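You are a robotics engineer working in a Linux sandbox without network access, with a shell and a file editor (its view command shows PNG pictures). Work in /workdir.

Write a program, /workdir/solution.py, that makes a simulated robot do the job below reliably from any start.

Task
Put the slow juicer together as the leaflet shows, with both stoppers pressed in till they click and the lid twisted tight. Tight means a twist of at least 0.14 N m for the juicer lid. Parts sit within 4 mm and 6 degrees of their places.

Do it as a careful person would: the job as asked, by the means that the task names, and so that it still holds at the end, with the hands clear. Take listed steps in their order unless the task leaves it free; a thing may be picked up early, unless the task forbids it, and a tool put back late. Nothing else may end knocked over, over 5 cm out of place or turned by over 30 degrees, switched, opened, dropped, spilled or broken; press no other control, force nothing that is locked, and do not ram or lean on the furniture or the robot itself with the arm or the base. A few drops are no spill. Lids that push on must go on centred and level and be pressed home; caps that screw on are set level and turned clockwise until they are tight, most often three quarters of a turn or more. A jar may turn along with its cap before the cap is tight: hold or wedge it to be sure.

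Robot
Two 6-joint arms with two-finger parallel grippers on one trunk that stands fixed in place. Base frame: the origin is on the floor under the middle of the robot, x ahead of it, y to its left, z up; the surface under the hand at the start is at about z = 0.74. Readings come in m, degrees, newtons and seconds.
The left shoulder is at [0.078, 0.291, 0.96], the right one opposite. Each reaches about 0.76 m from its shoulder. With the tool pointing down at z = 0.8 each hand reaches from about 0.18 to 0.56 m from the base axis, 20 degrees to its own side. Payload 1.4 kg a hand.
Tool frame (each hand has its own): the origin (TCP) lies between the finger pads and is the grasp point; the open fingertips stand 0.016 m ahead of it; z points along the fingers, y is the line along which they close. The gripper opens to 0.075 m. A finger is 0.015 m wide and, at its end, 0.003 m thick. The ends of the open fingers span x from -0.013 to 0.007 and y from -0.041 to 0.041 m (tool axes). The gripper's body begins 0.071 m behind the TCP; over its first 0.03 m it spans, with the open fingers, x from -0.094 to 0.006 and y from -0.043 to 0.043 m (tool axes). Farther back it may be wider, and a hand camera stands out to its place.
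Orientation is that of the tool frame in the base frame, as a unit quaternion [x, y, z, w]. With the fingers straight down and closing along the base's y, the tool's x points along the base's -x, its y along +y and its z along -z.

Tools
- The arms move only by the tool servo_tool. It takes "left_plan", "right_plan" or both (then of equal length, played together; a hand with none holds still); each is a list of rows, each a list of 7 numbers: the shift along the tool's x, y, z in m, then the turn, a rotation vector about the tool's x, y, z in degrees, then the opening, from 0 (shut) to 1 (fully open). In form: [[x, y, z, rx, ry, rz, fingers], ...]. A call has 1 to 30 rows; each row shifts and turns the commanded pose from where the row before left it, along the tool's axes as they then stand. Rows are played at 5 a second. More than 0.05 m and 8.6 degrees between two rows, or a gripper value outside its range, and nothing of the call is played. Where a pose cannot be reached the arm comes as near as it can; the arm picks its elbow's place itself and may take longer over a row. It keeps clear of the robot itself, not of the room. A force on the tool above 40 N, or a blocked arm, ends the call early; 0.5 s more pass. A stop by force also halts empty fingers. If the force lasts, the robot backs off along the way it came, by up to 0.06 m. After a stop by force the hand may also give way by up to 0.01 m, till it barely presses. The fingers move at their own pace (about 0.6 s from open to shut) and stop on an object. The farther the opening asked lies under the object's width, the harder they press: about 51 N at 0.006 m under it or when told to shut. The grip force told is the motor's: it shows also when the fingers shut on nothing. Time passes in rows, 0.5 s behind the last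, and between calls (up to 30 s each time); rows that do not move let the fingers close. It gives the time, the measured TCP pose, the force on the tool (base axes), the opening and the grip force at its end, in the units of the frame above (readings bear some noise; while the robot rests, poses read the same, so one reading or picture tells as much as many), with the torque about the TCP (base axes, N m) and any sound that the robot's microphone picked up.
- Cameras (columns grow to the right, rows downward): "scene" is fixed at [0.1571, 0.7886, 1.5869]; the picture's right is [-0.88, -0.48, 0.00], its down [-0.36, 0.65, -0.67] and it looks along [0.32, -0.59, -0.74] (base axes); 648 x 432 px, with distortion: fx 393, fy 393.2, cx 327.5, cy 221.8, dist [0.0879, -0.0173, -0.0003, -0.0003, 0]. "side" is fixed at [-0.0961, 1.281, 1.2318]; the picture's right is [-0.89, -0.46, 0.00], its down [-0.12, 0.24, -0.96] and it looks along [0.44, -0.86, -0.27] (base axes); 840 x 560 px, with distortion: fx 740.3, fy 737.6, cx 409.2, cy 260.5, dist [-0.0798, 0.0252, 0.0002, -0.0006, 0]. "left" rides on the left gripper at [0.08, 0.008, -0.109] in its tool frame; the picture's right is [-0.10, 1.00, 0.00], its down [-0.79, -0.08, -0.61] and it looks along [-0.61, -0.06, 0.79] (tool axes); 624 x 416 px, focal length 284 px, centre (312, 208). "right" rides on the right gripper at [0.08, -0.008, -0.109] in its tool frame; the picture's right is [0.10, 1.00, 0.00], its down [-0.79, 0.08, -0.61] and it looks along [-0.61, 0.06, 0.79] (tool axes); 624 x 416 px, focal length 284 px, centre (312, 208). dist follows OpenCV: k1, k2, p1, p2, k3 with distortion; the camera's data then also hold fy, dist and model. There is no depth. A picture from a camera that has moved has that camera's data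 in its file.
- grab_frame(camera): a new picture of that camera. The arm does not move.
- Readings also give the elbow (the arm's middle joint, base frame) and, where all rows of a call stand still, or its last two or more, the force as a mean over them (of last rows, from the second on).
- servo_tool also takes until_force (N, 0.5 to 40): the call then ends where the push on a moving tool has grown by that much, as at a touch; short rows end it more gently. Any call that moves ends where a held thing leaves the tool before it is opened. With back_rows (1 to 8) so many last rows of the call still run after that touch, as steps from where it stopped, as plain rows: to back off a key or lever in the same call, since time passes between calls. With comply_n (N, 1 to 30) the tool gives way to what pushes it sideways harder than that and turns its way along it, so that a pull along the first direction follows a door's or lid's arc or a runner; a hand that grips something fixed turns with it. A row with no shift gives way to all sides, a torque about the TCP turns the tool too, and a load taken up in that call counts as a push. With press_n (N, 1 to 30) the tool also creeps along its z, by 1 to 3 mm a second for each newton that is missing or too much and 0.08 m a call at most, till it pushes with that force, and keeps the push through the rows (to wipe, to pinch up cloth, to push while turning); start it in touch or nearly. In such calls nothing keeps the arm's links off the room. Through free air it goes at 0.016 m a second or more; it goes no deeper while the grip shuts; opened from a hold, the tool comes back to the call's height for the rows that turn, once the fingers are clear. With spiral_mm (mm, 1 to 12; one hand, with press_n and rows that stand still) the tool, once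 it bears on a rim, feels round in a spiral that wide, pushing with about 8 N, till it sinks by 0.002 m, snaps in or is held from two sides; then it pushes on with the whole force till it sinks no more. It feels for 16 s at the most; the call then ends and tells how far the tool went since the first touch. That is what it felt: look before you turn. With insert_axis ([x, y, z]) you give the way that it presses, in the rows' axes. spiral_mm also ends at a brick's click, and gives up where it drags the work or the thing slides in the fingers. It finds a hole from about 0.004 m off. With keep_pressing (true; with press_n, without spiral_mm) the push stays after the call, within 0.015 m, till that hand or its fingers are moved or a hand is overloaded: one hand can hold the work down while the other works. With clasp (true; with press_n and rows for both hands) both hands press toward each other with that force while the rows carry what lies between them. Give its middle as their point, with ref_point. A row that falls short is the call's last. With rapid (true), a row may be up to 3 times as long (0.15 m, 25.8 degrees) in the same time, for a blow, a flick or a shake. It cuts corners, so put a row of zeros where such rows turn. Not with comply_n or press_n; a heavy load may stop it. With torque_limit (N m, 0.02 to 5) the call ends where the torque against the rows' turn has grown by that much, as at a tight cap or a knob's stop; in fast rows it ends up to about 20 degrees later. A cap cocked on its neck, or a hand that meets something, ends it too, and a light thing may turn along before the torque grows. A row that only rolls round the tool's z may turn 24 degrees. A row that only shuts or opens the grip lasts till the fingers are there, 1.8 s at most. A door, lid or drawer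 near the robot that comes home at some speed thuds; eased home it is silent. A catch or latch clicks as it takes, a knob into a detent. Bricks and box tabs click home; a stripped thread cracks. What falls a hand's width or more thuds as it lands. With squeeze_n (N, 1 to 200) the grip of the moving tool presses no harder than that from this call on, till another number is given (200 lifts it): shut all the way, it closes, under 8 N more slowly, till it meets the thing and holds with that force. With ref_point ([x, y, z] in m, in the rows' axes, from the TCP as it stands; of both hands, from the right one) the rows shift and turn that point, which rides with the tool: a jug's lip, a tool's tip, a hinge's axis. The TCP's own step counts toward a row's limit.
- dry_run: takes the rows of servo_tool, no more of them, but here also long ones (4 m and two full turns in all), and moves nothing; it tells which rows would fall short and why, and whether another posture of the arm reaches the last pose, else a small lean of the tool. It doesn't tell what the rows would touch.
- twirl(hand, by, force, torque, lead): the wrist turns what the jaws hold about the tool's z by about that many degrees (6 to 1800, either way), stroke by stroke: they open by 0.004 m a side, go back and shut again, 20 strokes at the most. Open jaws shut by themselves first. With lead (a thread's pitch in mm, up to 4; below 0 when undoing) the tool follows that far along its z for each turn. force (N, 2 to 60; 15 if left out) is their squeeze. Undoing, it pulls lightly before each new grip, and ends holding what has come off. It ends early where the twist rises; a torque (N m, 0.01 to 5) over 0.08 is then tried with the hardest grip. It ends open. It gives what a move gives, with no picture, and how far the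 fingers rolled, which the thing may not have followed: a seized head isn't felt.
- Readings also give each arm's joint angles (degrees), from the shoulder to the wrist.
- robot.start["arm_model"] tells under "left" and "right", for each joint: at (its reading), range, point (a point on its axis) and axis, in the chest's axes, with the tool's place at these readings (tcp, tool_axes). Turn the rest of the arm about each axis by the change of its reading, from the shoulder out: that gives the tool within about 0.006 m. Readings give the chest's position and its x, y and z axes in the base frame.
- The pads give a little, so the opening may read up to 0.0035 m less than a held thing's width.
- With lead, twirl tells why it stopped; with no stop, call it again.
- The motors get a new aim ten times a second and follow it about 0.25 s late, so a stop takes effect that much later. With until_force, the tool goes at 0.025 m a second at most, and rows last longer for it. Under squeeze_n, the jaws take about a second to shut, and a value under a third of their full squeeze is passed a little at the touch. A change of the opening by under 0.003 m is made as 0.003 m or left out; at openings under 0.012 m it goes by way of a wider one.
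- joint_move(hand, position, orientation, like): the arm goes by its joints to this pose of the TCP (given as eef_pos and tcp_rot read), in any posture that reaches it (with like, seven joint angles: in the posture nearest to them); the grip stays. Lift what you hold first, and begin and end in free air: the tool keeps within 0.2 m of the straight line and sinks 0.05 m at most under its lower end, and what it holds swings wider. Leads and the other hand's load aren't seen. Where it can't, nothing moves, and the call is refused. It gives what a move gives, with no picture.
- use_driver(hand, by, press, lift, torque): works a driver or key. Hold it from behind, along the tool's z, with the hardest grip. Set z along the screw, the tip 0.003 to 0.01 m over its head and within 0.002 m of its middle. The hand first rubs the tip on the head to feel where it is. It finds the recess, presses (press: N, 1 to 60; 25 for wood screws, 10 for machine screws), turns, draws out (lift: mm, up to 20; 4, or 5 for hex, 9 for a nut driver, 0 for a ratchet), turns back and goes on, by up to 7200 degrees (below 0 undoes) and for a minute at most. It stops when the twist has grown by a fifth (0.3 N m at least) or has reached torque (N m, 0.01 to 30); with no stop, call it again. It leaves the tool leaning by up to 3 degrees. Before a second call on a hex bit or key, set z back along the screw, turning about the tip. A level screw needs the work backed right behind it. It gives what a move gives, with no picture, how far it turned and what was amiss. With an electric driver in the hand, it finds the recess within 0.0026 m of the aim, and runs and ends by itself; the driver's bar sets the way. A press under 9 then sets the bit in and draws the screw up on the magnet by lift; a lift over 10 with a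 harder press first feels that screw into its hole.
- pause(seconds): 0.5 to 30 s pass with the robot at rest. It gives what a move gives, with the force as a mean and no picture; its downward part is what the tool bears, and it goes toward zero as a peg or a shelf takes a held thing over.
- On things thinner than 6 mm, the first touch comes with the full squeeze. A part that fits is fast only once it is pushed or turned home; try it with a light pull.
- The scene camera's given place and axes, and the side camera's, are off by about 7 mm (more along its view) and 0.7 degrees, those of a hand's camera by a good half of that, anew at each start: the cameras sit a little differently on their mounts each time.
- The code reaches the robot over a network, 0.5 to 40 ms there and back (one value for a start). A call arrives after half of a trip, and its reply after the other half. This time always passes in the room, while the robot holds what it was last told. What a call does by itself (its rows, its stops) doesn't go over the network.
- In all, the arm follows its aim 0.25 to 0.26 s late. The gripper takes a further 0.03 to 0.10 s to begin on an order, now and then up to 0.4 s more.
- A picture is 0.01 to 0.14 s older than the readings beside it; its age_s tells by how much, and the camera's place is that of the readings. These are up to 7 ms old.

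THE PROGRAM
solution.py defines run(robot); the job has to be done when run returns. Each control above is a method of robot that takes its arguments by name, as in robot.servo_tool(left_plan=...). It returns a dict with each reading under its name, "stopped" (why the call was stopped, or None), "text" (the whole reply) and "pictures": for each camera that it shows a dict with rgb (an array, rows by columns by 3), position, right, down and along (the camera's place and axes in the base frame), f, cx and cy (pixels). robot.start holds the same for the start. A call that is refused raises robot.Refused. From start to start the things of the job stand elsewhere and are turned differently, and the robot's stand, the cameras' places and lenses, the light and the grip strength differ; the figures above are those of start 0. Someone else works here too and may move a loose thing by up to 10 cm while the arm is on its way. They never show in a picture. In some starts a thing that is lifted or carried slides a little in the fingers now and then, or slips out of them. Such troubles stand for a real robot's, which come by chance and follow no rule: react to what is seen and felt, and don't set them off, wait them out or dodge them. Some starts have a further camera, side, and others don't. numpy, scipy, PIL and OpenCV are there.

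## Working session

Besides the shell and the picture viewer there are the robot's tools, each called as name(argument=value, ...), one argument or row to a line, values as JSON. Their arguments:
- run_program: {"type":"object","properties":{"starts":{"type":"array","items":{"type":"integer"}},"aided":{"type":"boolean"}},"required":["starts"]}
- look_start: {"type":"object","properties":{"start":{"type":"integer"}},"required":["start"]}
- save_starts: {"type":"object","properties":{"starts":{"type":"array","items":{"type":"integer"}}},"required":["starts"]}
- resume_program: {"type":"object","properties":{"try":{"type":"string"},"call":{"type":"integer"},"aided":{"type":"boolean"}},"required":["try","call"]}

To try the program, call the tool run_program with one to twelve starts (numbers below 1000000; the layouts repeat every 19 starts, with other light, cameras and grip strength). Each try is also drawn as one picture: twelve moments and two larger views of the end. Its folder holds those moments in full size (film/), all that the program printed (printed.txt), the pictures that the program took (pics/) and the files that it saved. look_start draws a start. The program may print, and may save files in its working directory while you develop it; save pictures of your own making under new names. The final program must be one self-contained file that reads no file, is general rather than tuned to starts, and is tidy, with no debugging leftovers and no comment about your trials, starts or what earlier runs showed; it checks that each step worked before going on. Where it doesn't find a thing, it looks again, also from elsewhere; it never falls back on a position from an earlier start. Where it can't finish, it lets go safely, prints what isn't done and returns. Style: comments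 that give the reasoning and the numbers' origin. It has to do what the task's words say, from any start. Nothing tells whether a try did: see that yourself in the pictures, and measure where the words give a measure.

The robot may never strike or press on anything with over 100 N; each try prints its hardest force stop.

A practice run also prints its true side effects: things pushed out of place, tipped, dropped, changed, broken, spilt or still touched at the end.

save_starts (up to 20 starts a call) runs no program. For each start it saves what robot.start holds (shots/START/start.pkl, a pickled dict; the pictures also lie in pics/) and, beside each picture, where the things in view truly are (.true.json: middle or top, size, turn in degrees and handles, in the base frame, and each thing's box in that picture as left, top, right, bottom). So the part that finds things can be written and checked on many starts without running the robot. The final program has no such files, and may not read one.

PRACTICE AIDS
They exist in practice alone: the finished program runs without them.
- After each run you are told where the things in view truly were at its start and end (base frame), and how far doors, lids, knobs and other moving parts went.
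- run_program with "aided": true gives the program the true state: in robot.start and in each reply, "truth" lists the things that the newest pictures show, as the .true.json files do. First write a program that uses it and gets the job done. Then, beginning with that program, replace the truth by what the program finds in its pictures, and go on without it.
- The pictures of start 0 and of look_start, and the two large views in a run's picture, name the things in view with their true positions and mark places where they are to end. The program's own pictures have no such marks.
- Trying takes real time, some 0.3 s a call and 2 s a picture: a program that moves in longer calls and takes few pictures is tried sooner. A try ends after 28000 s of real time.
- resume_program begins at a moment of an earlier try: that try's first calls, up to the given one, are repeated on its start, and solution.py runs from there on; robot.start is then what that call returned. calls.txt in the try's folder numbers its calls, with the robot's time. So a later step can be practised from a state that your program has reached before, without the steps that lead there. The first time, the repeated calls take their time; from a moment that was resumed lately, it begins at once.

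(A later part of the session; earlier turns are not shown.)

```bash
cd /workdir; ls; ls src dev; wc -l src/*; cat src/a_math.py src/b_shapes.py
```

```text
dev
pics
runs
shots
solution.py
src
start0
tmp
truthlib.py
dev:
aid.py
build.py
cal1.py
cal2.py
cal3.py
cal4.py
cal5.py
cal6.py
calls.py
ed.py
exp1.py
exp10.py
exp11.py
exp12.py
exp2.py
exp3.py
exp4.py
exp5.py
exp6.py
exp7.py
exp8.py
exp9.py
kin.py
pics.py
rec.py
replay.py
run6.py
run7.py
run8.py
shapes0.py
t1.py
t10.py
t11.py
t12.py
t13.py
t14.py
t15.py
t16.py
t17.py
t18.py
t19.py
t2.py
t20.py
t21.py
t22.py
t23.py
t24.py
t25.py
t26.py
t3.py
t4.py
t5.py
t6.py
t7.py
t8.py
t9.py
trace.py
view.py
vis0.py

src:
a_math.py
b_shapes.py
c_arm.py
d_vision.py
e_world.py
e_xfind.py
f_hand.py
g_plan.py
h_look.py
i_job.py
  111 src/a_math.py
  256 src/b_shapes.py
  156 src/c_arm.py
  217 src/d_vision.py
  172 src/e_world.py
  130 src/e_xfind.py
  210 src/f_hand.py
  169 src/g_plan.py
  114 src/h_look.py
  279 src/i_job.py
 1814 total
"""Puts the slow juicer together in the leaflet's order."""
from collections import namedtuple
from contextlib import suppress
from functools import cached_property, lru_cache

import cv2
import numpy as np
from numpy.linalg import inv, norm
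from scipy.sparse.csgraph import dijkstra
from scipy.spatial import cKDTree
from scipy.spatial.distance import cdist
from scipy.spatial.transform import Rotation

MM = 0.001
DEG = np.pi / 180
TABLE = 0.74  # height of the table top, from the task
X, Y, Z = 0, 1, 2


class Trouble(Exception):
    """A step didn't come out as it should."""


class Lost(Trouble):
    """A part isn't where it is thought to be."""


class Dropped(Lost):
    """A part has left the fingers."""


class NoWay(Trouble):
    """An arm can't get somewhere; it hasn't moved."""


# ---------------------------------------------------------------------------
# Poses are 4 x 4 matrices. All helpers also take stacks of them.
# ---------------------------------------------------------------------------

def shift(x=0.0, y=0.0, z=0.0):
    offset = np.stack(np.broadcast_arrays(x, y, z), -1)
    pose = np.zeros(offset.shape[:-1] + (4, 4)) + np.eye(4)
    pose[..., :3, 3] = offset
    return pose


def turn(axis, angle):
    pose = np.zeros(np.shape(angle) + (4, 4)) + np.eye(4)
    i, j = (axis + 1) % 3, (axis + 2) % 3
    pose[..., i, i] = pose[..., j, j] = np.cos(angle)
    pose[..., j, i], pose[..., i, j] = np.sin(angle), -np.sin(angle)
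    return pose


def frame(axes, origin):
    pose = shift(*origin)
    pose[:3, :3] = Rotation.from_matrix(axes).as_matrix()
    return pose


def nudge(step):
    """The pose for six numbers: a shift and a rotation vector."""
    pose = shift(*np.moveaxis(step[..., :3], -1, 0))
    pose[..., :3, :3] = Rotation.from_rotvec(np.array(step[..., 3:])).as_matrix()
    return pose


def step_between(a, b):
    """The six numbers that lead from pose a to pose b, in a's axes."""
    pose = inv(a) @ b
    return np.concatenate([pose[..., :3, 3], Rotation.from_matrix(pose[..., :3, :3]).as_rotvec()], -1)


def between(a, b, shares):
    return a @ nudge(np.multiply.outer(shares, step_between(a, b)))


def apply(pose, points):
    moved = np.asarray(points) @ np.swapaxes(pose[..., :3, :3], -1, -2)
    return moved + (pose[..., :3, 3] if np.ndim(points) == 1 else pose[..., None, :3, 3])


def unit(v):
    return v / np.maximum(norm(v, axis=-1, keepdims=True), 1e-12)


def wrap(angle, period=2 * np.pi):
    return (angle + period / 2) % period - period / 2


def yaw_of(pose):
    return np.arctan2(pose[1, 0] - pose[0, 1], pose[0, 0] + pose[1, 1])


def lean_of(pose):
    return np.arccos(np.clip(pose[2, 2], -1, 1))


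def footprint(points):
    return cv2.convexHull(np.float32(points[:, :2]))


def spread(across, up, lean, yaw):
    """Standard deviations of a pose, given in mm and degrees."""
    return np.array([across * MM, across * MM, up * MM, lean * DEG, lean * DEG, yaw * DEG])


def tool_at(x, y, z, heading, tilt):
    """A tool pose with the fingers closing level, tilted from straight down toward the heading."""
    return shift(x, y, z) @ turn(Z, heading) @ turn(Y, np.pi - tilt)


# ---------------------------------------------------------------------------
# Shapes. They serve to predict edges in a picture and to keep clear of things.
# ---------------------------------------------------------------------------

# Brightness and two colour differences, so that a coloured edge stands out from a shadow's.
OPPONENT = np.array([[1 / 3, 1 / 3, 1 / 3], [0.7, -0.7, 0], [0.35, 0.35, -0.7]])
# The paints as the cameras show them (red, green, blue) where the table reads 0.5.
GREY, BLACK, RED, ORANGE, GREEN, WHITE, BROWN, MESH, STEEL, CLEAR = range(10)
PAINT = np.array([(.5, .5, .5), (.2, .2, .2), (.58, .14, .14), (.85, .5, .14), (.22, .55, .24),
                  (.82, .82, .79), (.42, .25, .14), (.42, .43, .45), (.4, .4, .4), (.5, .53, .52)]) @ OPPONENT.T


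class Shape:
    """Turned surfaces and boxes, given in mm from the middle of the thing's foot."""
    CELL = 0.5 * MM
    FAR = 0.1  # distances are worked out up to this far

    def __init__(self, lean=0, yaws=(0,), margin=0):
        self.cones, self.boxes, self.notches, self.fields = [], [], [], {}
        self.radius = self.height = 0.0
        self.stance = turn(X, -lean * DEG)  # how it stands on the table
        self.yaws = np.array(yaws) * DEG  # the turns at which it looks different
        self.margin = margin * MM  # how much farther the arms, but for their cameras, keep off it

    def lathe(self, paint, *profile, x=0, sharp=True):
        """Turns a line of (radius, height) points about an upright axis. Only sharp ones give edges."""
        points = np.array(profile) * MM
        self.cones += [(x * MM, *a, *b, paint, sharp) for a, b in zip(points, points[1:])]
        self.radius = max(self.radius, abs(x) * MM + points[:, 0].max())
        self.height = max(self.height, points[:, 1].max())
        return self

    def box(self, paint, *spans):
        corners = np.sort(np.transpose(spans), 0) * MM
        self.boxes.append((corners, paint))
        self.radius = max(self.radius, norm(abs(corners[:, :2]).max(0)))
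        self.height = max(self.height, corners[1, 2])
        return self

    def notch(self, *spans):
        self.notches.append(np.sort(np.transpose(spans), 0) * MM)
        return self

    def in_notch(self, points):
        inside = np.zeros(len(points), bool)
        for low, high in self.notches:
            inside |= np.all((points > low) & (points < high), -1)
        return inside

    def ball(self):
        return np.array([0, 0, self.height / 2]), np.hypot(self.radius, self.height / 2)

    @cached_property
    def skin(self):
        """Points about a centimetre apart on all turned surfaces and box edges."""
        points = [self.outline(np.array([1.0, 0, 0]), 0.01)[0]]
        for x, r0, z0, r1, z1, _, _ in self.cones:
            for r, z in np.linspace((r0, z0), (r1, z1), int(abs(z1 - z0) / 0.015) + 2)[1:-1]:
                angle = np.arange(0, 2 * np.pi, 0.012 / r)
                points.append(np.c_[x + r * np.cos(angle), r * np.sin(angle), np.full(len(angle), z)])
        return np.vstack(points)

    @cached_property
    def corners(self):
        bounds = np.array([self.skin.min(0) - self.margin, self.skin.max(0) + self.margin])
        return np.array([bounds[pick, range(3)] for pick in np.ndindex(2, 2, 2)])

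    @cached_property
    def falls(self):
        """Its other ways to lie on the table: on each side of its outline that has its middle over it."""
        profile = np.array([cone[1:5] for cone in self.cones if cone[0] == 0]).reshape(-1, 2)
        hull, middle, poses = footprint(np.r_[profile, profile * [-1, 1]])[:, 0], self.skin.mean(0), []
        for a, b in zip(hull, np.roll(hull, -1, 0)):
            along = unit(b - a)
            if a[0] > 0 and b[1] > 0 and -3 * MM < (middle[1:] - a) @ along < norm(b - a) + 3 * MM:
                pose = turn(X, -np.arctan2(along[1], along[0]))
                pose = shift(0, -apply(pose, middle)[Y], -apply(pose, (0, *a))[Z]) @ pose
                poses += [pose @ turn(Z, roll) for roll in (self.yaws[::2] if along[1] else [0])]
        return [pose for pose in poses if apply(pose, self.skin)[:, Z].min() > -2 * MM]

    def cast(self, eye, rays):
        """Depth, paint, upward share of the normal and face number of each ray's first opaque hit."""
        hits = np.tile([np.inf, GREY, 0, -1], (len(rays), 1))

        def take(depth, valid, paint, upward, face):
            i = np.flatnonzero(valid & (depth > 0) & (depth < hits[:, 0]))
            if self.notches:
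                i = i[~self.in_notch(eye + rays[i] * depth[i, None])]
            for column, value in enumerate((depth, paint, upward, face)):
                hits[i, column] = value[i] if np.ndim(value) else value

        dx, dy, dz = rays.T
        with np.errstate(all="ignore"):
            for face, (x, r0, z0, r1, z1, paint, _) in enumerate(self.cones):
                ex, ey = eye[0] - x, eye[1]
                if paint == CLEAR:
                    continue
                if z0 == z1:
                    t = (z0 - eye[2]) / dz
                    r = np.hypot(ex + t * dx, ey + t * dy)
                    take(t, (r - r0) * (r - r1) <= 0, paint, np.sign(eye[2] - z0), face)
                    continue
                slope = (r1 - r0) / (z1 - z0)
                r_eye, dr = r0 + slope * (eye[2] - z0), slope * dz
                a, b = dx * dx + dy * dy - dr * dr, ex * dx + ey * dy - r_eye * dr
                root = np.sqrt(b * b - a * (ex * ex + ey * ey - r_eye * r_eye))
                for sign in (-1, 1):
                    t = (sign * root - b) / a
                    z = eye[2] + t * dz
                    take(t, (z - z0) * (z - z1) <= 0, paint, sign * slope / np.hypot(1, slope), face)
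            for k, (corners, paint) in enumerate(self.boxes):
                t = (corners[:, None] - eye) / rays
                enter, axis = t.min(0).max(1), t.min(0).argmax(1)
                take(enter, enter < t.max(0).min(1), paint, -np.sign(dz) * (axis == Z), 100 + 3 * k + axis)
        return hits

    def outline(self, eye, spacing):
        """Points, tangents and paints along all rims, box edges and the sides as seen from the eye."""
        pieces, rims = [], {}

        def line(a, b, paint):
            n = int(np.ceil(norm(b - a) / spacing))
            points = a + np.outer((np.arange(n) + 0.5) / n, b - a)
            pieces.append(np.c_[points, np.tile([*unit(b - a), paint], (n, 1))])

        for x, r0, z0, r1, z1, paint, sharp in self.cones:
            if not sharp:
                continue
            rims.setdefault((x, r0, z0), paint)
            rims.setdefault((x, r1, z1), paint)
            if z0 != z1:
                cosine = (r0 + (r1 - r0) / (z1 - z0) * (eye[2] - z0)) / np.hypot(eye[0] - x, eye[1])
                for sign in (-1, 1) if abs(cosine) < 0.95 else ():
                    angle = np.arctan2(eye[1], eye[0] - x) + sign * np.arccos(cosine)
                    out = np.array([np.cos(angle), np.sin(angle), 0])
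                    line([x, 0, z0] + r0 * out, [x, 0, z1] + r1 * out, paint)
        for (x, r, z), paint in rims.items():
            angle = np.linspace(0, 2 * np.pi, int(np.ceil(2 * np.pi * r / spacing)), endpoint=False)
            c, s, one = np.cos(angle), np.sin(angle), np.ones_like(angle)
            pieces.append(np.c_[x + r * c, r * s, z * one, -s, c, 0 * one, paint * one])
        for corners, paint in self.boxes:
            for pick in np.ndindex(2, 2, 2):
                for axis in np.flatnonzero(np.array(pick) == 0):
                    start = corners[pick, range(3)]
                    line(start, np.where(np.arange(3) == axis, corners[1], start), paint)
        table = np.vstack(pieces)
        table = table[~self.in_notch(table[:, :3])]
        return table[:, :3], table[:, 3:6], table[:, 6].astype(int)

    def distance(self, points):
        """How far the points are from the surface; turned surfaces are looked up by radius and height."""
        if self.cones and not self.fields:
            size = ((np.array([self.height + 2 * self.FAR, self.radius + self.FAR])) / self.CELL).astype(int)
            for axis in {cone[0] for cone in self.cones}:
                drawing = np.ones(size, np.uint8)
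                for _, *ends, _, _ in (cone for cone in self.cones if cone[0] == axis):
                    cells = np.round((np.reshape(ends, (2, 2)) + [0, self.FAR]) / self.CELL).astype(int)
                    cv2.line(drawing, *map(tuple, cells.tolist()), 0)
                drawing = cv2.morphologyEx(drawing, cv2.MORPH_OPEN, np.ones((9, 9)))  # fills the walls
                self.fields[axis] = cv2.distanceTransform(drawing, cv2.DIST_L2, 5) * self.CELL
        nearest = np.full(len(points), self.FAR + self.margin)
        for axis, field in self.fields.items():
            row = np.clip((points[:, 2] + self.FAR) / self.CELL + 0.5, 0, field.shape[0] - 1)
            column = np.minimum(np.hypot(points[:, 0] - axis, points[:, 1]) / self.CELL + 0.5, field.shape[1] - 1)
            nearest = np.minimum(nearest, field[row.astype(int), column.astype(int)])
        for (low, high), _ in self.boxes:
            nearest = np.minimum(nearest, norm(points - np.clip(points, low, high), axis=1))
        return nearest


def make_shapes():
    """The parts' sizes, from fitting these very shapes to close pictures of them from all sides."""
    def cup(paint):
        return (Shape().lathe(paint, (25, 0), (28.35, 85), (25.3, 85))
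                .lathe(paint, (25.3, 85), (22.5, 3), (0, 3), sharp=False))

    # On base and bowl, -x is the pulp side with the wide spout and +x the juice side.
    base = (Shape(yaws=range(0, 180, 10)).box(BLACK, (-134, 134), (-68.8, 68.8), (0, 9.9))
            .lathe(RED, (59.7, 9.9), (59.7, 116.2))
            .lathe(BLACK, (59.7, 116.2), (59.7, 131.9), (55.5, 131.9), (55.5, 125), (6.9, 125))
            .lathe(STEEL, (6.9, 125), (6.9, 135.2), (5.2, 135.2), (5.2, 157), (0, 157)))
    bowl = (Shape(yaws=range(0, 180, 10)).lathe(CLEAR, (54, 0), (54, 58), (51.2, 58))
            .lathe(CLEAR, (51.2, 58), (51.2, 3), (9, 3), sharp=False))
    cage = (Shape(yaws=range(0, 180, 20)).lathe(WHITE, (49.3, 53), (49.3, 66), (45.3, 66), (45.3, 53), (49.3, 53))
            .lathe(WHITE, (49.4, 0), (49.4, 7.8), (44.3, 7.8), (44.3, 0)))
    for side, spout in ((-1, 16.7), (1, 11.6)):
        base.lathe(BLACK, (31.4, 9.9), (31.4, 15.9), (27.4, 15.9), (27.4, 9.9), x=98.6 * side)
        base.notch((40 * side, 70 * side), (-spout - 2.5, spout + 2.5), (125.3, 140))
        bowl.box(BLACK, (53 * side, 99.4 * side), (-spout, spout), (0, 18.9))
        bowl.lathe(BLACK, (11.9, 18.9), (11.9, 27.3), (8.1, 27.3), (8.1, 18.9), x=79.9 * side)
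        cage.box(WHITE, (45.2 * side, 48.3 * side), (-3.9, 3.9), (7.8, 53))
        cage.box(ORANGE, (-3.9, 3.9), (45.2 * side, 48.3 * side), (7.8, 53))
    return {
        "base": base, "bowl": bowl, "cage": cage, "pulp cup": cup(BLACK), "juice cup": cup(CLEAR),
        "sieve": (Shape().lathe(MESH, (18.3, 0), (20.6, 13.8))
                  .lathe(GREEN, (20.6, 13.8), (28.8, 13.8), (28.8, 25), (25.2, 25), (20.5, 13.9))
                  .lathe(MESH, (20.5, 13.9), (17.3, 1), (0, 1), sharp=False)),
        "seal": Shape().lathe(ORANGE, (13.9, 0), (13.9, 7.6), (7.7, 7.6), (7.7, 0)),
        "screen": (Shape().lathe(BLACK, (29.4, 0), (29.4, 5)).lathe(MESH, (29.4, 5), (42.9, 63.9))
                   .lathe(BLACK, (42.9, 63.9), (43, 78), (39.3, 78))
                   .lathe(BLACK, (39.3, 78), (39.3, 63.9), (27.4, 5), (16, 5), sharp=False)),
        "auger": (Shape().lathe(BROWN, (20.8, 0), (20.8, 5))
                  .lathe(BROWN, (20.8, 5), (29, 45), (27, 54), (8.8, 68), sharp=False)
                  .lathe(BROWN, (8.8, 68), (8.8, 86), (7, 88), (0, 88))),
        "stopper": Shape().lathe(ORANGE, (7, 0), (7, 6.3), (11.7, 6.3), (11.7, 18.3), (10.6, 20), (0, 20)),
        "lid": (Shape().lathe(BLACK, (58, 0), (58, 12.7), (54.1, 12.7), (54.1, 0))
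                .lathe(CLEAR, (50.7, 12.7), (50.7, 39.7), (21.2, 57.8), (21.2, 105), (18, 105))),
        "hopper": (Shape().lathe(RED, (25, 0), (25, 15.4), (42.3, 33.3), (42.3, 44), (38.6, 44))
                   .lathe(RED, (38.6, 44), (38.6, 35), (19, 15.4), (19, 0), sharp=False)),
        "pusher": Shape().lathe(BLACK, (16.6, 0), (16.6, 52), (21.9, 52), (21.9, 55.5), (11.8, 55.5),
                                (11.8, 91.2), (8.9, 96), (0, 96)),
        # The leaflet leans back and faces the robot. Its black panel tells it from the walls.
        "leaflet": (Shape(lean=30, yaws=range(-130, -49, 5)).box(WHITE, (-210, 210), (0, 4), (4, 306))
                    .box(BLACK, (87, 195), (-0.5, 0), (23, 80)).box(RED, (123, 159), (-1, 0), (34, 70))
                    .box(BLACK, (-5, 42), (-0.5, 0), (24, 62)).box(RED, (-176, -146), (-0.5, 0), (48, 70))),
        # The robot's own slab and mast, measured in the room cameras' pictures, from table height.
        # The arm's own guard halts it about 2 cm before them.
        "stand": (Shape(margin=20).box(BLACK, (-85, 155), (-435, 435), (58, 130))
                  .box(BLACK, (-85, -15), (-35, 35), (130, 900))),
    }


SHAPES = make_shapes()


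# A way to hold a part, in mm: the width between the pads, the height of the fingertips' lowest point, the radius of
# the wall that is pinched (0: across the whole part) and how far the pads go past the part's middle.
Hold = namedtuple("Hold", "width lowest wall past", defaults=(0, 0))
CUP_HOLDS = [Hold(56.5, 63), Hold(3, 70, wall=26.8), Hold(56.5, 70, past=-4)]  # the last is for the end of the reach
SIEVE_HOLDS = [Hold(57.6, 15), Hold(57.6, 15.5, past=-4)]
BOWL_HOLDS = [Hold(3, 39, wall=52.6), Hold(3, 44, wall=52.6, past=-4), Hold(3, 48, wall=52.6, past=-4)]
SEAL_HOLDS = [Hold(24.5, 1, past=1), Hold(24.5, 2.5, past=2)]  # the second is for reaching over the bowl's rim
STOPPER_HOLDS = [Hold(23.4, 8.5), Hold(23.4, 10.5, past=4)]  # the second is for reaching over the bowl

# One step of the leaflet, in mm. The part ends on a support, at (x, z) in that one's axes. On its way down it has
# to be over everything at "over" and centred at "entry" above that seat; at "rest" it stops unless it is pushed or
# turned. Its turn on the seat counts up to "period" degrees. The squeeze is in N; the best hold comes first.
Step = namedtuple("Step", "support x z over entry rest period squeeze holds")
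STEPS = {
    "pulp cup": Step("base", -98.6, 12, 4, 4, 0, 10, 20, CUP_HOLDS),
    "juice cup": Step("base", 98.6, 12, 4, 4, 0, 10, 20, CUP_HOLDS),
    "sieve": Step("juice cup", 0, 71.2, 14, 14, 0, 10, 20, SIEVE_HOLDS),
    "bowl": Step("base", 0, 125, 32, 32, 0, 360, 40, BOWL_HOLDS),
    "seal": Step("base", 0, 129, 55, 29, 23, 10, 3, SEAL_HOLDS),  # more squeeze would press it oval
    "cage": Step("bowl", 0, 4, 55, 55, 0, 180, 30, [Hold(4, 56.5, wall=47.3)]),
    "screen": Step("bowl", 0, 4, 66, 29, 0, 10, 30, [Hold(3.7, 67.5, wall=41.1)]),
    "auger": Step("base", 0, 137, 70, 21, 15, 10, 40, [Hold(17.6, 71)]),
    "pulp stopper": Step("bowl", -79.9, 21.3, 6.3, 6.3, 1, 10, 40, STOPPER_HOLDS),
    "juice stopper": Step("bowl", 79.9, 21.3, 6.3, 6.3, 1, 10, 40, STOPPER_HOLDS),
    "lid": Step("bowl", 0, 50, 50, 20, 4, 10, 30, [Hold(42.4, 78)]),
    "hopper": Step("lid", 0, 90, 15, 15, 0, 10, 30, [Hold(3.7, 34.5, wall=40.4)]),
    "pusher": Step("hopper", 0, -34, 78, 49, 0, 10, 30, [Hold(23.6, 76)]),
}
TWISTED = ("auger", "lid")
STICKING = ("seal", "lid")  # half way home, these can't simply be lifted off again
```

```bash
cd /workdir; cat src/c_arm.py src/f_hand.py
```

```text
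# ---------------------------------------------------------------------------
# The arms: geometry, and the errors that lie between their readings and the truth.
# ---------------------------------------------------------------------------

# Lengths and joint ranges are those of robot.start["arm_model"], the ranges less about 3 degrees.
UPPER_ARM, FOREARM, FOREARM_SET, WRIST = 0.264, 0.245, 0.06, 0.074
TOOL = shift(0.0437, 0, 0.1664)
JOINT_LOW = np.array([-145, -85, 15, -86, 5, -115]) * DEG
JOINT_HIGH = np.array([170, 115, 172, 86, 175, 115]) * DEG
STIFFNESS = np.array([400, 400, 350, 18, 20, 15])  # N m per radian, from leaning on the table
FULL_GAP = 0.075

# A finger in slices, in mm and tool axes, as measured in the hand's own picture:
# z, lowest x, highest x, and its thickness at those two.
FINGER = np.array([(16.5, -6, 5.5, 2.4, 2.4), (1.5, -19, 6, 3, 5.2), (-11, -31, 6, 3, 7.4), (-38, -57, 6, 4, 19),
                   (-46, -68, 7, 6, 22.5), (-56, -94, 7.7, 22.7, 22.7), (-66, -94, 7.7, 22.7, 22.7)]) * MM
# Its outline in that picture (x, distance from the pad's face, z), for finding the camera's mount.
FINGER_OUTLINE = np.array([(-55.8, 3, -37.5), (-24.4, 0.5, -4.3), (-6.1, 0.1, 16.1), (5, 0.2, 16.7), (6, 2.4, 15.9),
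                           (5.8, 5.2, 1.5), (6, 7.4, -11.3), (5.5, 22.1, -45.4), (7.7, 22.7, -54)]) * MM
CARRIAGE = np.array([(x, y, z) for x in (-94, 7) for y in (-52, 52) for z in (-101, -66)]) * MM


def finger_slices(gap, levels=FINGER[:, 0]):
    """Corners of the fingers' slices: (finger, slice, corner, xyz)."""
    x0, x1, t0, t1 = (np.interp(-levels, -FINGER[:, 0], column) for column in FINGER.T[1:])
    one = np.array([(x0, 0 * t0, levels), (x1, 0 * t1, levels), (x1, t1, levels), (x0, t0, levels)])
    one = one.transpose(2, 0, 1) + [0, gap / 2, 0]
    return np.array([one, one * [1, -1, 1]])


@lru_cache
def hand_balls(gap):
    """The hand as balls (x, y, z, radius) in tool axes. The fingers are points, too close for a wall to pass."""
    balls = [(*corner, 0) for corner in finger_slices(gap, np.arange(16.5, -60, -3) * MM).reshape(-1, 3)]
    for finger in finger_slices(gap, np.array([16.5, 9, 1.5, -8, -20, -34, -50, -65]) * MM):
        for corners in finger:
            spacing = 0.006 + 0.14 * (FINGER[0, 0] - corners[0, 2])
            for a, b in zip(corners, np.roll(corners, -1, 0)):
                n = int(np.ceil(norm(b - a) / spacing))
                balls += [(*(a + (b - a) * i / n), 0) for i in range(1, n)]
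    balls += [(x, y, -0.083, 0.018) for x in (-0.08, -0.056, -0.032, -0.008) for y in np.linspace(-0.036, 0.036, 4)]
    balls += [(-0.0437, 0, z, 0.031) for z in (-0.11, -0.135, -0.16, -0.18)]  # the gripper's motor
    balls += [(x, 0, -0.128, 0.009) for x in np.arange(-0.005, 0.075, 0.012)]  # the camera's boom
    return np.array(balls + [(0.089, 0, -0.121, 0.021)])  # the camera


# Balls on the links: link number, place in that link's axes, radius.
LINK_BALLS = np.array([(0, 0, 0, -0.06, 0.045), (1, 0, 0, 0, 0.05), (2, 0, 0, 0, 0.05), (3, 0, 0, 0, 0.04)]
                      + [(1, 0, 0, z, 0.038) for z in (0.055, 0.105, 0.16, 0.21)]
                      + [(2, -FOREARM_SET, 0, z, 0.036) for z in (0.03, 0.075, 0.12, 0.16, 0.2)]
                      + [(3, -0.047, 0, WRIST, 0.037), (3, -0.03, 0, 0.03, 0.03)])


class Arm:
    """One arm. Its share of the world's state vector holds the errors of its readings."""
    # Joint offsets, pose of the foot, sag per N m, camera mount, and what is left at any one posture.
    OFFSET, FOOT, SAG, MOUNT, LOCAL = slice(0, 6), slice(6, 12), slice(12, 18), slice(18, 24), slice(24, 30)
    # Their means and spreads, from comparing readings with pictures of known things.
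    MEAN = np.r_[np.zeros(10), -0.7 * DEG, 0, np.array([0, 0.03, 0.07, 0.3, 0.5, 0]) * DEG, np.zeros(12)]
    SPREAD = np.r_[np.array([0.6, 0.7, 0.8, 2.2, 1.5, 3.2]) * DEG, spread(7, 7, 0.5, 0.3),
                   np.array([0.01, 0.04, 0.08, 0.2, 0.3, 0.01]) * DEG, spread(3, 5, 0.3, 0.3),
                   spread(0.6, 0.6, 0.2, 0.2)]

    def __init__(self, world, name):
        self.world, self.name = world, name
        self.side = 1 if name == "left" else -1
        self.shoulder = np.array([0.06, 0.3 * self.side, 0.96])
        self.state = world.enlarge(self.MEAN, self.SPREAD)
        right = unit(np.array([-0.097 * self.side, 0.995, 0]))
        along = unit(np.array([-0.608, -0.0592 * self.side, 0.7915]))
        self.mount = frame(np.c_[right, np.cross(along, right), along], (0.08, 0.0075 * self.side, -0.109))
        self.read(world.robot.start)
        self.aim, self.opening = self.reading, FULL_GAP
        self.q_seen = self.q
        self.load, self.trim = None, np.zeros(3)

    def read(self, reply):
        axes = Rotation.from_quat(reply[self.name + "_tcp_rot"]).as_matrix()
        self.reading = frame(axes, reply[self.name + "_eef_pos"])
        self.q = self.solve(self.reading)[0]
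        self.gap = reply[self.name + "_finger_gap"]
        self.force, self.torque = np.array(reply[self.name + "_wrist_force"]), np.array(reply[self.name + "_ft_torque"])

    def links(self, q):
        """Frames of the six links and the tool, by the arm's drawing."""
        q, side = np.moveaxis(q, -1, 0), self.side
        frames = [shift(*self.shoulder) @ turn(Z, -side * q[0])]
        for link in (shift(0.02) @ turn(Y, q[1]), shift(z=UPPER_ARM) @ turn(Y, q[2]),
                     shift(-FOREARM_SET, 0, FOREARM) @ turn(Y, q[3]),
                     shift(z=WRIST) @ turn(X, side * (np.pi / 2 - q[4])), turn(Z, -side * q[5]), TOOL):
            frames.append(frames[-1] @ link)
        return frames

    def solve(self, tool):
        """Joint angles for a tool pose, elbow up and bent by 6 degrees at least, and the reach that is to spare."""
        wrist = tool @ inv(TOOL)
        x, y, z = np.moveaxis(wrist[..., :3, 3] - self.shoulder, -1, 0)
        bearing = np.arctan2(y, x)
        axes = turn(Z, -bearing) @ wrist
        pitch = wrap(np.arctan2(axes[..., 0, 2], axes[..., 2, 2]) - 0.75 * np.pi) + 0.75 * np.pi
        out, up = np.hypot(x, y) - 0.02 - WRIST * np.sin(pitch), z - WRIST * np.cos(pitch)
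        forearm = np.hypot(FOREARM, FOREARM_SET)
        cosine = (out ** 2 + up ** 2 - UPPER_ARM ** 2 - forearm ** 2) / (2 * UPPER_ARM * forearm)
        bend = np.arccos(np.clip(cosine, -1, np.cos(6 * DEG)))
        lift = np.arctan2(out, up) - np.arctan2(forearm * np.sin(bend), UPPER_ARM + forearm * np.cos(bend))
        elbow = bend + np.arctan2(FOREARM_SET, FOREARM)
        swivel = np.pi / 2 + self.side * np.arcsin(np.clip(axes[..., 1, 2], -1, 1))
        roll = -self.side * np.arctan2(axes[..., 1, 0], axes[..., 1, 1])
        q = np.stack([-self.side * bearing, lift, elbow, pitch - lift - elbow, swivel, roll], -1)
        return q, UPPER_ARM + forearm - np.hypot(out, up)

    def joint_error(self, q, errors):
        """The joints' offsets, and their sag under the links' weight (kg and places fitted to pictures)."""
        frames, torque = self.links(q), np.zeros(np.shape(q))
        for link, mass, place in ((1, 1.4, (0, 0, 0.13)), (2, 0.98, (-0.05, 0, 0.12)),
                                  (3, 0.47, (0, 0, 0.06)), (5, 1.0, (0.01, 0, 0.07))):
            for joint in range(1, min(link, 4) + 1):
                axis = frames[joint][..., :3, Y] if joint < 4 else -self.side * frames[joint][..., :3, X]
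                lever = apply(frames[link], place) - frames[joint][..., :3, 3]
                torque[..., joint] += 9.81 * mass * np.cross(lever, axis)[..., Z]
        return errors[..., self.OFFSET] + errors[..., self.SAG] * torque

    def foot(self, errors):
        return shift(*self.shoulder) @ nudge(errors[..., self.FOOT]) @ shift(*-self.shoulder)

    def true_links(self, q, state=None):
        errors = (self.world.state if state is None else state)[..., self.state]
        frames = self.foot(errors) @ np.array(self.links(q + self.joint_error(q, errors)))
        frames[-1] = frames[-1] @ nudge(errors[..., self.LOCAL])
        return frames

    def pose(self, state=None):
        """Where the tool truly is."""
        return self.true_links(self.q, state)[-1]

    def joints_for(self, tool):
        """The joint readings at which the tool truly has this pose, and their room to the limits.

        Each 1.5 mm of spare reach after the first count like a degree of room."""
        errors = self.world.state[self.state]
        q, spare = self.solve(inv(self.foot(errors)) @ tool @ inv(nudge(errors[self.LOCAL])))
        q = q - self.joint_error(q, errors)
        return q, np.minimum(np.minimum(q - JOINT_LOW, JOINT_HIGH - q).min(-1), (spare / (1.5 * MM) - 1) * DEG)

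    def link_balls(self, frames):
        places = [apply(frames[int(ball[0])], ball[1:4]) for ball in LINK_BALLS]
        return np.stack(places, -2), LINK_BALLS[:, 4]

    def balls(self, q):
        """The whole arm, coarsely, at these joint readings."""
        frames, hand = self.true_links(q), hand_balls(round(self.gap, 3))
        hand = np.vstack([hand[hand[:, 3] > 0], [(-0.03, 0, -0.04, 0.055), (0, 0, 0, 0.012 + self.gap / 2)]])
        places, radii = self.link_balls(frames)
        return np.vstack([places, apply(frames[-1], hand[:, :3])]), np.r_[radii, hand[:, 3]]


# ---------------------------------------------------------------------------
# Moving an arm without touching anything.
# ---------------------------------------------------------------------------

def eased(length):
    """Shares of a way that is so many full rows long; it starts and ends gently, or the soft joints swing."""
    count = int(length) + 3
    speed = np.minimum(np.minimum(np.arange(count), np.arange(count)[::-1]) + 0.7, 2.5)
    return np.cumsum(speed) / speed.sum()


def raised(pose, height):
    return shift(z=height) @ pose


def backed_off(tool, distance):
    """The empty hand comes and goes halfway between upright and along its fingers."""
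    away = unit([0, 0, 1] - tool[..., :3, Z]) * distance
    return shift(*np.moveaxis(away, -1, 0)) @ tool


PARKED = (0.22, 0.5, 1.02, 30, 15)  # out of the other arm's way and of the room cameras' sight lines


class Hand(Arm):
    TRAVEL_ROOM = 15 * MM  # kept on the way: the tool sags by a centimetre while it moves

    @property
    def other(self):
        return next(arm for arm in self.world.arms if arm is not self)

    def clearance(self, q, gap, skip=(), load=None, extra=(), later=False):
        """For each row of joint readings, the least distance to anything, up to 3 cm.

        The load is a shape with its pose in tool axes; extra are more shapes with their poses.
        Later, the other arm will be parked."""
        frames, hand = self.true_links(q), hand_balls(round(gap, 3))
        if load:
            rim = apply(load[1], load[0].skin)
            hand = np.vstack([hand, np.c_[rim, np.zeros(len(rim))]])
        links, link_radii = self.link_balls(frames)
        outer = LINK_BALLS[:, 0] >= 2
        places = np.concatenate([apply(frames[-1], hand[:, :3]), links[:, outer]], 1)
        radii = np.r_[hand[:, 3], link_radii[outer] + 0.015]  # the motors' edges stand out of the links' balls
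        guarded = np.r_[hand[:, X] < 0.01, link_radii[outer] > 0]
        # The fingertips have to go down to the table for flat parts, so they get 3 mm of credit there.
        # While a part's place is unknown, all that is lower than the tallest loose part counts as taken.
        floor = TABLE + 0.11 * any(not self.world.parts[name].known for name in STEPS)
        least = np.minimum((places[..., Z] - radii - floor + 3 * MM * (radii == 0)).min(1), 0.03)
        low, high = (places - radii[:, None]).min(1) - 0.03, (places + radii[:, None]).max(1) + 0.03
        for shape, pose in self.world.things(self.load, *skip) + list(extra):
            corners = apply(pose, shape.corners)
            start, end = corners.min(0), corners.max(0)
            near = np.flatnonzero(np.all((low < end) & (high > start), 1))
            reach = radii[:, None] + 0.03
            i, j = np.nonzero(np.all((places[near] + reach > start) & (places[near] - reach < end), 2))
            gaps = shape.distance(apply(inv(pose), places[near[i], j])) - radii[j] - shape.margin * guarded[j]
            np.minimum.at(least, near[i], gaps)
        # The other arm and this arm's own first links, against the larger balls and a tenth of the small ones.
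        coarse = (radii > 0) | (np.arange(len(radii)) % 10 == 0)
        there, sizes = self.other.balls(self.other.posture(*PARKED) if later else self.other.q)
        gaps = cdist(places[:, coarse].reshape(-1, 3), there) - sizes - 0.02
        least = np.minimum(least, (gaps.min(1).reshape(len(q), -1) - radii[coarse]).min(1))
        coarse[len(hand):] = False
        coarse &= np.r_[abs(hand[:, X] + TOOL[0, 3]) > 0.04, np.zeros(outer.sum(), bool)]
        inner = LINK_BALLS[:, 0] <= 2
        gaps = norm(places[:, coarse, None] - links[:, None, inner], axis=3) - link_radii[inner]
        return np.minimum(least, (gaps.min(2) - radii[coarse]).min(1))

    def posture(self, x, y, z, heading, tilt):
        """Joint readings for a pose given in m and degrees for the left hand, or for its mirror image."""
        return self.joints_for(tool_at(x, y * self.side, z, heading * DEG * self.side, tilt * DEG))[0]

    def carried(self):
        return self.load and (self.load.shape, inv(self.pose()) @ self.load.pose())

    def length(self, a, b):
        """About how far the hand goes between two postures; the factors are the joints' levers in m."""
        return norm((a - b) * [0.55, 0.55, 0.45, 0.25, 0.2, 0.16], axis=-1)

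    def route(self, goal):
        """Postures to go through to the goal: the shortest free way among some raised and random ones."""
        random, ends, load = np.random.default_rng(0), np.array([self.q, goal]), self.carried()
        gap, tools = max(self.gap, self.opening), self.true_links(ends)[-1]
        room = np.minimum(self.TRAVEL_ROOM, self.clearance(ends, gap, load=load) - 1.5 * MM)
        nodes, banned = ends, []
        for count in 0, 40, 160:
            if count:
                vias = between(*tools, random.choice([0, 0, 0.25, 0.5, 0.75, 1, 1], count))
                vias[:, :3, 3] += random.normal([0, 0, 0.08], [0.04, 0.04, 0.06], (count, 3)) * random.uniform(0.4, 2, (count, 1))
                vias[:, :2, 3] += (self.shoulder[:2] - vias[:, :2, 3]) * random.uniform(0, 0.25, (count, 1))
                q = np.clip(self.joints_for(vias)[0], JOINT_LOW, JOINT_HIGH)
                nodes = np.vstack([nodes, q[self.clearance(q, gap, load=load) > self.TRAVEL_ROOM]])
            cost = self.length(nodes[:, None], nodes) + 0.05
            free = set()
            for _ in range(150):
                for i, j in banned:
                    cost[i, j] = cost[j, i] = 0
                total, previous = dijkstra(cost, indices=1, return_predecessors=True)
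                if np.isinf(total[0]):
                    break
                way = [0]
                while way[-1] != 1:
                    way.append(previous[way[-1]])
                for i, j in zip(way, way[1:]):
                    if (i, j) not in free:
                        q = np.linspace(nodes[i], nodes[j], int(cost[i, j] / 0.012) + 1)
                        # Near an end that is itself close to something, the room asked for grows gradually.
                        needed = np.minimum((room + 0.15 * self.length(q[:, None], ends)).min(1), self.TRAVEL_ROOM)
                        if np.any(self.clearance(q, gap, load=load) < needed):
                            banned.append((i, j))
                            break
                        free.add((i, j))
                else:
                    return nodes[way[1:]]
        raise NoWay(f"the {self.name} hand finds no free way")

    def play(self, aims, **options):
        """Sends the rows that lead through these poses, given as the readings show them."""
        aims = np.array([self.aim, *aims])
        steps = step_between(aims[:-1], aims[1:]) / [1, 1, 1, DEG, DEG, DEG]
        rows = [[*step, self.opening / FULL_GAP] for step in steps.tolist()]
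        self.aim, robot = aims[-1], self.world.robot
        for part in np.array_split(rows, -(-len(rows) // 30)):
            try:
                reply = robot.servo_tool(**{self.name + "_plan": part.tolist()}, **options)
            except robot.Refused as refusal:
                self.aim = self.reading
                raise Trouble(str(refusal)) from refusal
            for arm in self.world.arms:
                arm.read(reply)
            self.world.clicks += "snap" in str(reply.get("heard"))
            if reply["stopped"] or any("out of reach" in key for key in reply):
                self.aim = self.reading
                if "left the tool" in str(reply["stopped"]):
                    raise Dropped("a part has slipped out of the fingers")
                if reply["stopped"]:
                    raise Trouble(reply["stopped"])
                return

    def travel(self, goal):
        """Goes by a free way to these joint readings."""
        q, aims = self.q, []
        for via in self.route(goal):
            # A row may be 0.05 m and 8.6 degrees long; a load is carried at three quarters of that pace.
            tools = self.links(np.linspace(q, via, 21))[-1]
            steps = 20 * step_between(tools[:-1], tools[1:]) / np.repeat([0.046, 8 * DEG], 3)
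            length = norm(steps.reshape(-1, 3), axis=1).max() / (0.75 if self.load else 1)
            aims += list(self.links(q + np.outer(np.r_[eased(length), 1], via - q))[-1])
            q = via
        self.play(aims)
        if self.length(self.q, goal) > 0.05:
            raise Trouble(f"the {self.name} hand is held up on its way")
        # Rows are relative, so the aim is only reckoned. At rest in free air the reading tells about where it is.
        self.aim, self.trim = between(self.aim, self.reading, 0.3), np.zeros(3)

    def aim_for(self, tool, push=(0, 0, 0)):
        """The aim at which the tool has this true pose while its fingertips push with that force."""
        q, room = self.joints_for(tool)
        if np.min(room) < -2 * DEG:
            raise NoWay(f"the {self.name} hand can't reach that far")
        tips = apply(self.links(q + 1e-6 * np.eye(7, 6, -1))[-1], PAD)
        return self.links(q + (tips[1:] - tips[0]) / 1e-6 @ push / STIFFNESS)[-1]

    def slide(self, tool, pace=20 * MM, push=(0, 0, 0)):
        """Goes straight to a true tool pose."""
        goal = shift(*self.trim) @ self.aim_for(tool, push)
        step = step_between(self.aim, goal)
        length = max(norm(step[:3]) / pace, norm(step[3:]) / (5 * DEG))
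        self.play(between(self.aim, goal, eased(length)))

    def steer(self, tool):
        """A slide through free air. Friction leaves the joints short of their aim; the next slide makes up for it."""
        self.slide(tool)
        missing = self.aim_for(tool)[:3, 3] - self.reading[:3, 3]
        self.trim += 0.6 * np.clip(missing, -4 * MM, 4 * MM)
        return missing

    def line_up(self, tool, within, level=False):
        """Steers to a pose, if need be a few times. Returns by how much it is missed, with level only sideways."""
        for _ in range(3):
            missed = norm(self.steer(tool)[:3 - level])
            if missed < within:
                break
        return missed

    def relax(self):
        """Takes off what push is left."""
        self.play(between(self.aim, shift(*self.trim) @ self.reading, eased(1)))

    def wiggle(self):
        """Two small circles. A chamfer can't centre a part against the joints' friction, unless these move."""
        angles, radii = np.arange(18) * 45 * DEG, np.r_[2, [4] * 14, 2, 0, 0] * MM
        self.play(shift(radii * np.cos(angles), radii * np.sin(angles)) @ self.aim)

    def back_off(self, distance):
        """Backs off by that much, or as far as the joints allow."""
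        tools = np.array([backed_off(self.pose(), share * distance) for share in np.linspace(0, 1, 12)])
        reached = np.cumprod(self.joints_for(tools)[1] > -1.5 * DEG).sum()
        if reached > 1 and distance > 0:
            self.slide(tools[reached - 1])

    def fingers(self, opening, **options):
        self.opening = opening
        self.play([self.aim], **options)

    def look(self, watched=None):
        return self.world.study(self.world.view(self.name), watched)
```

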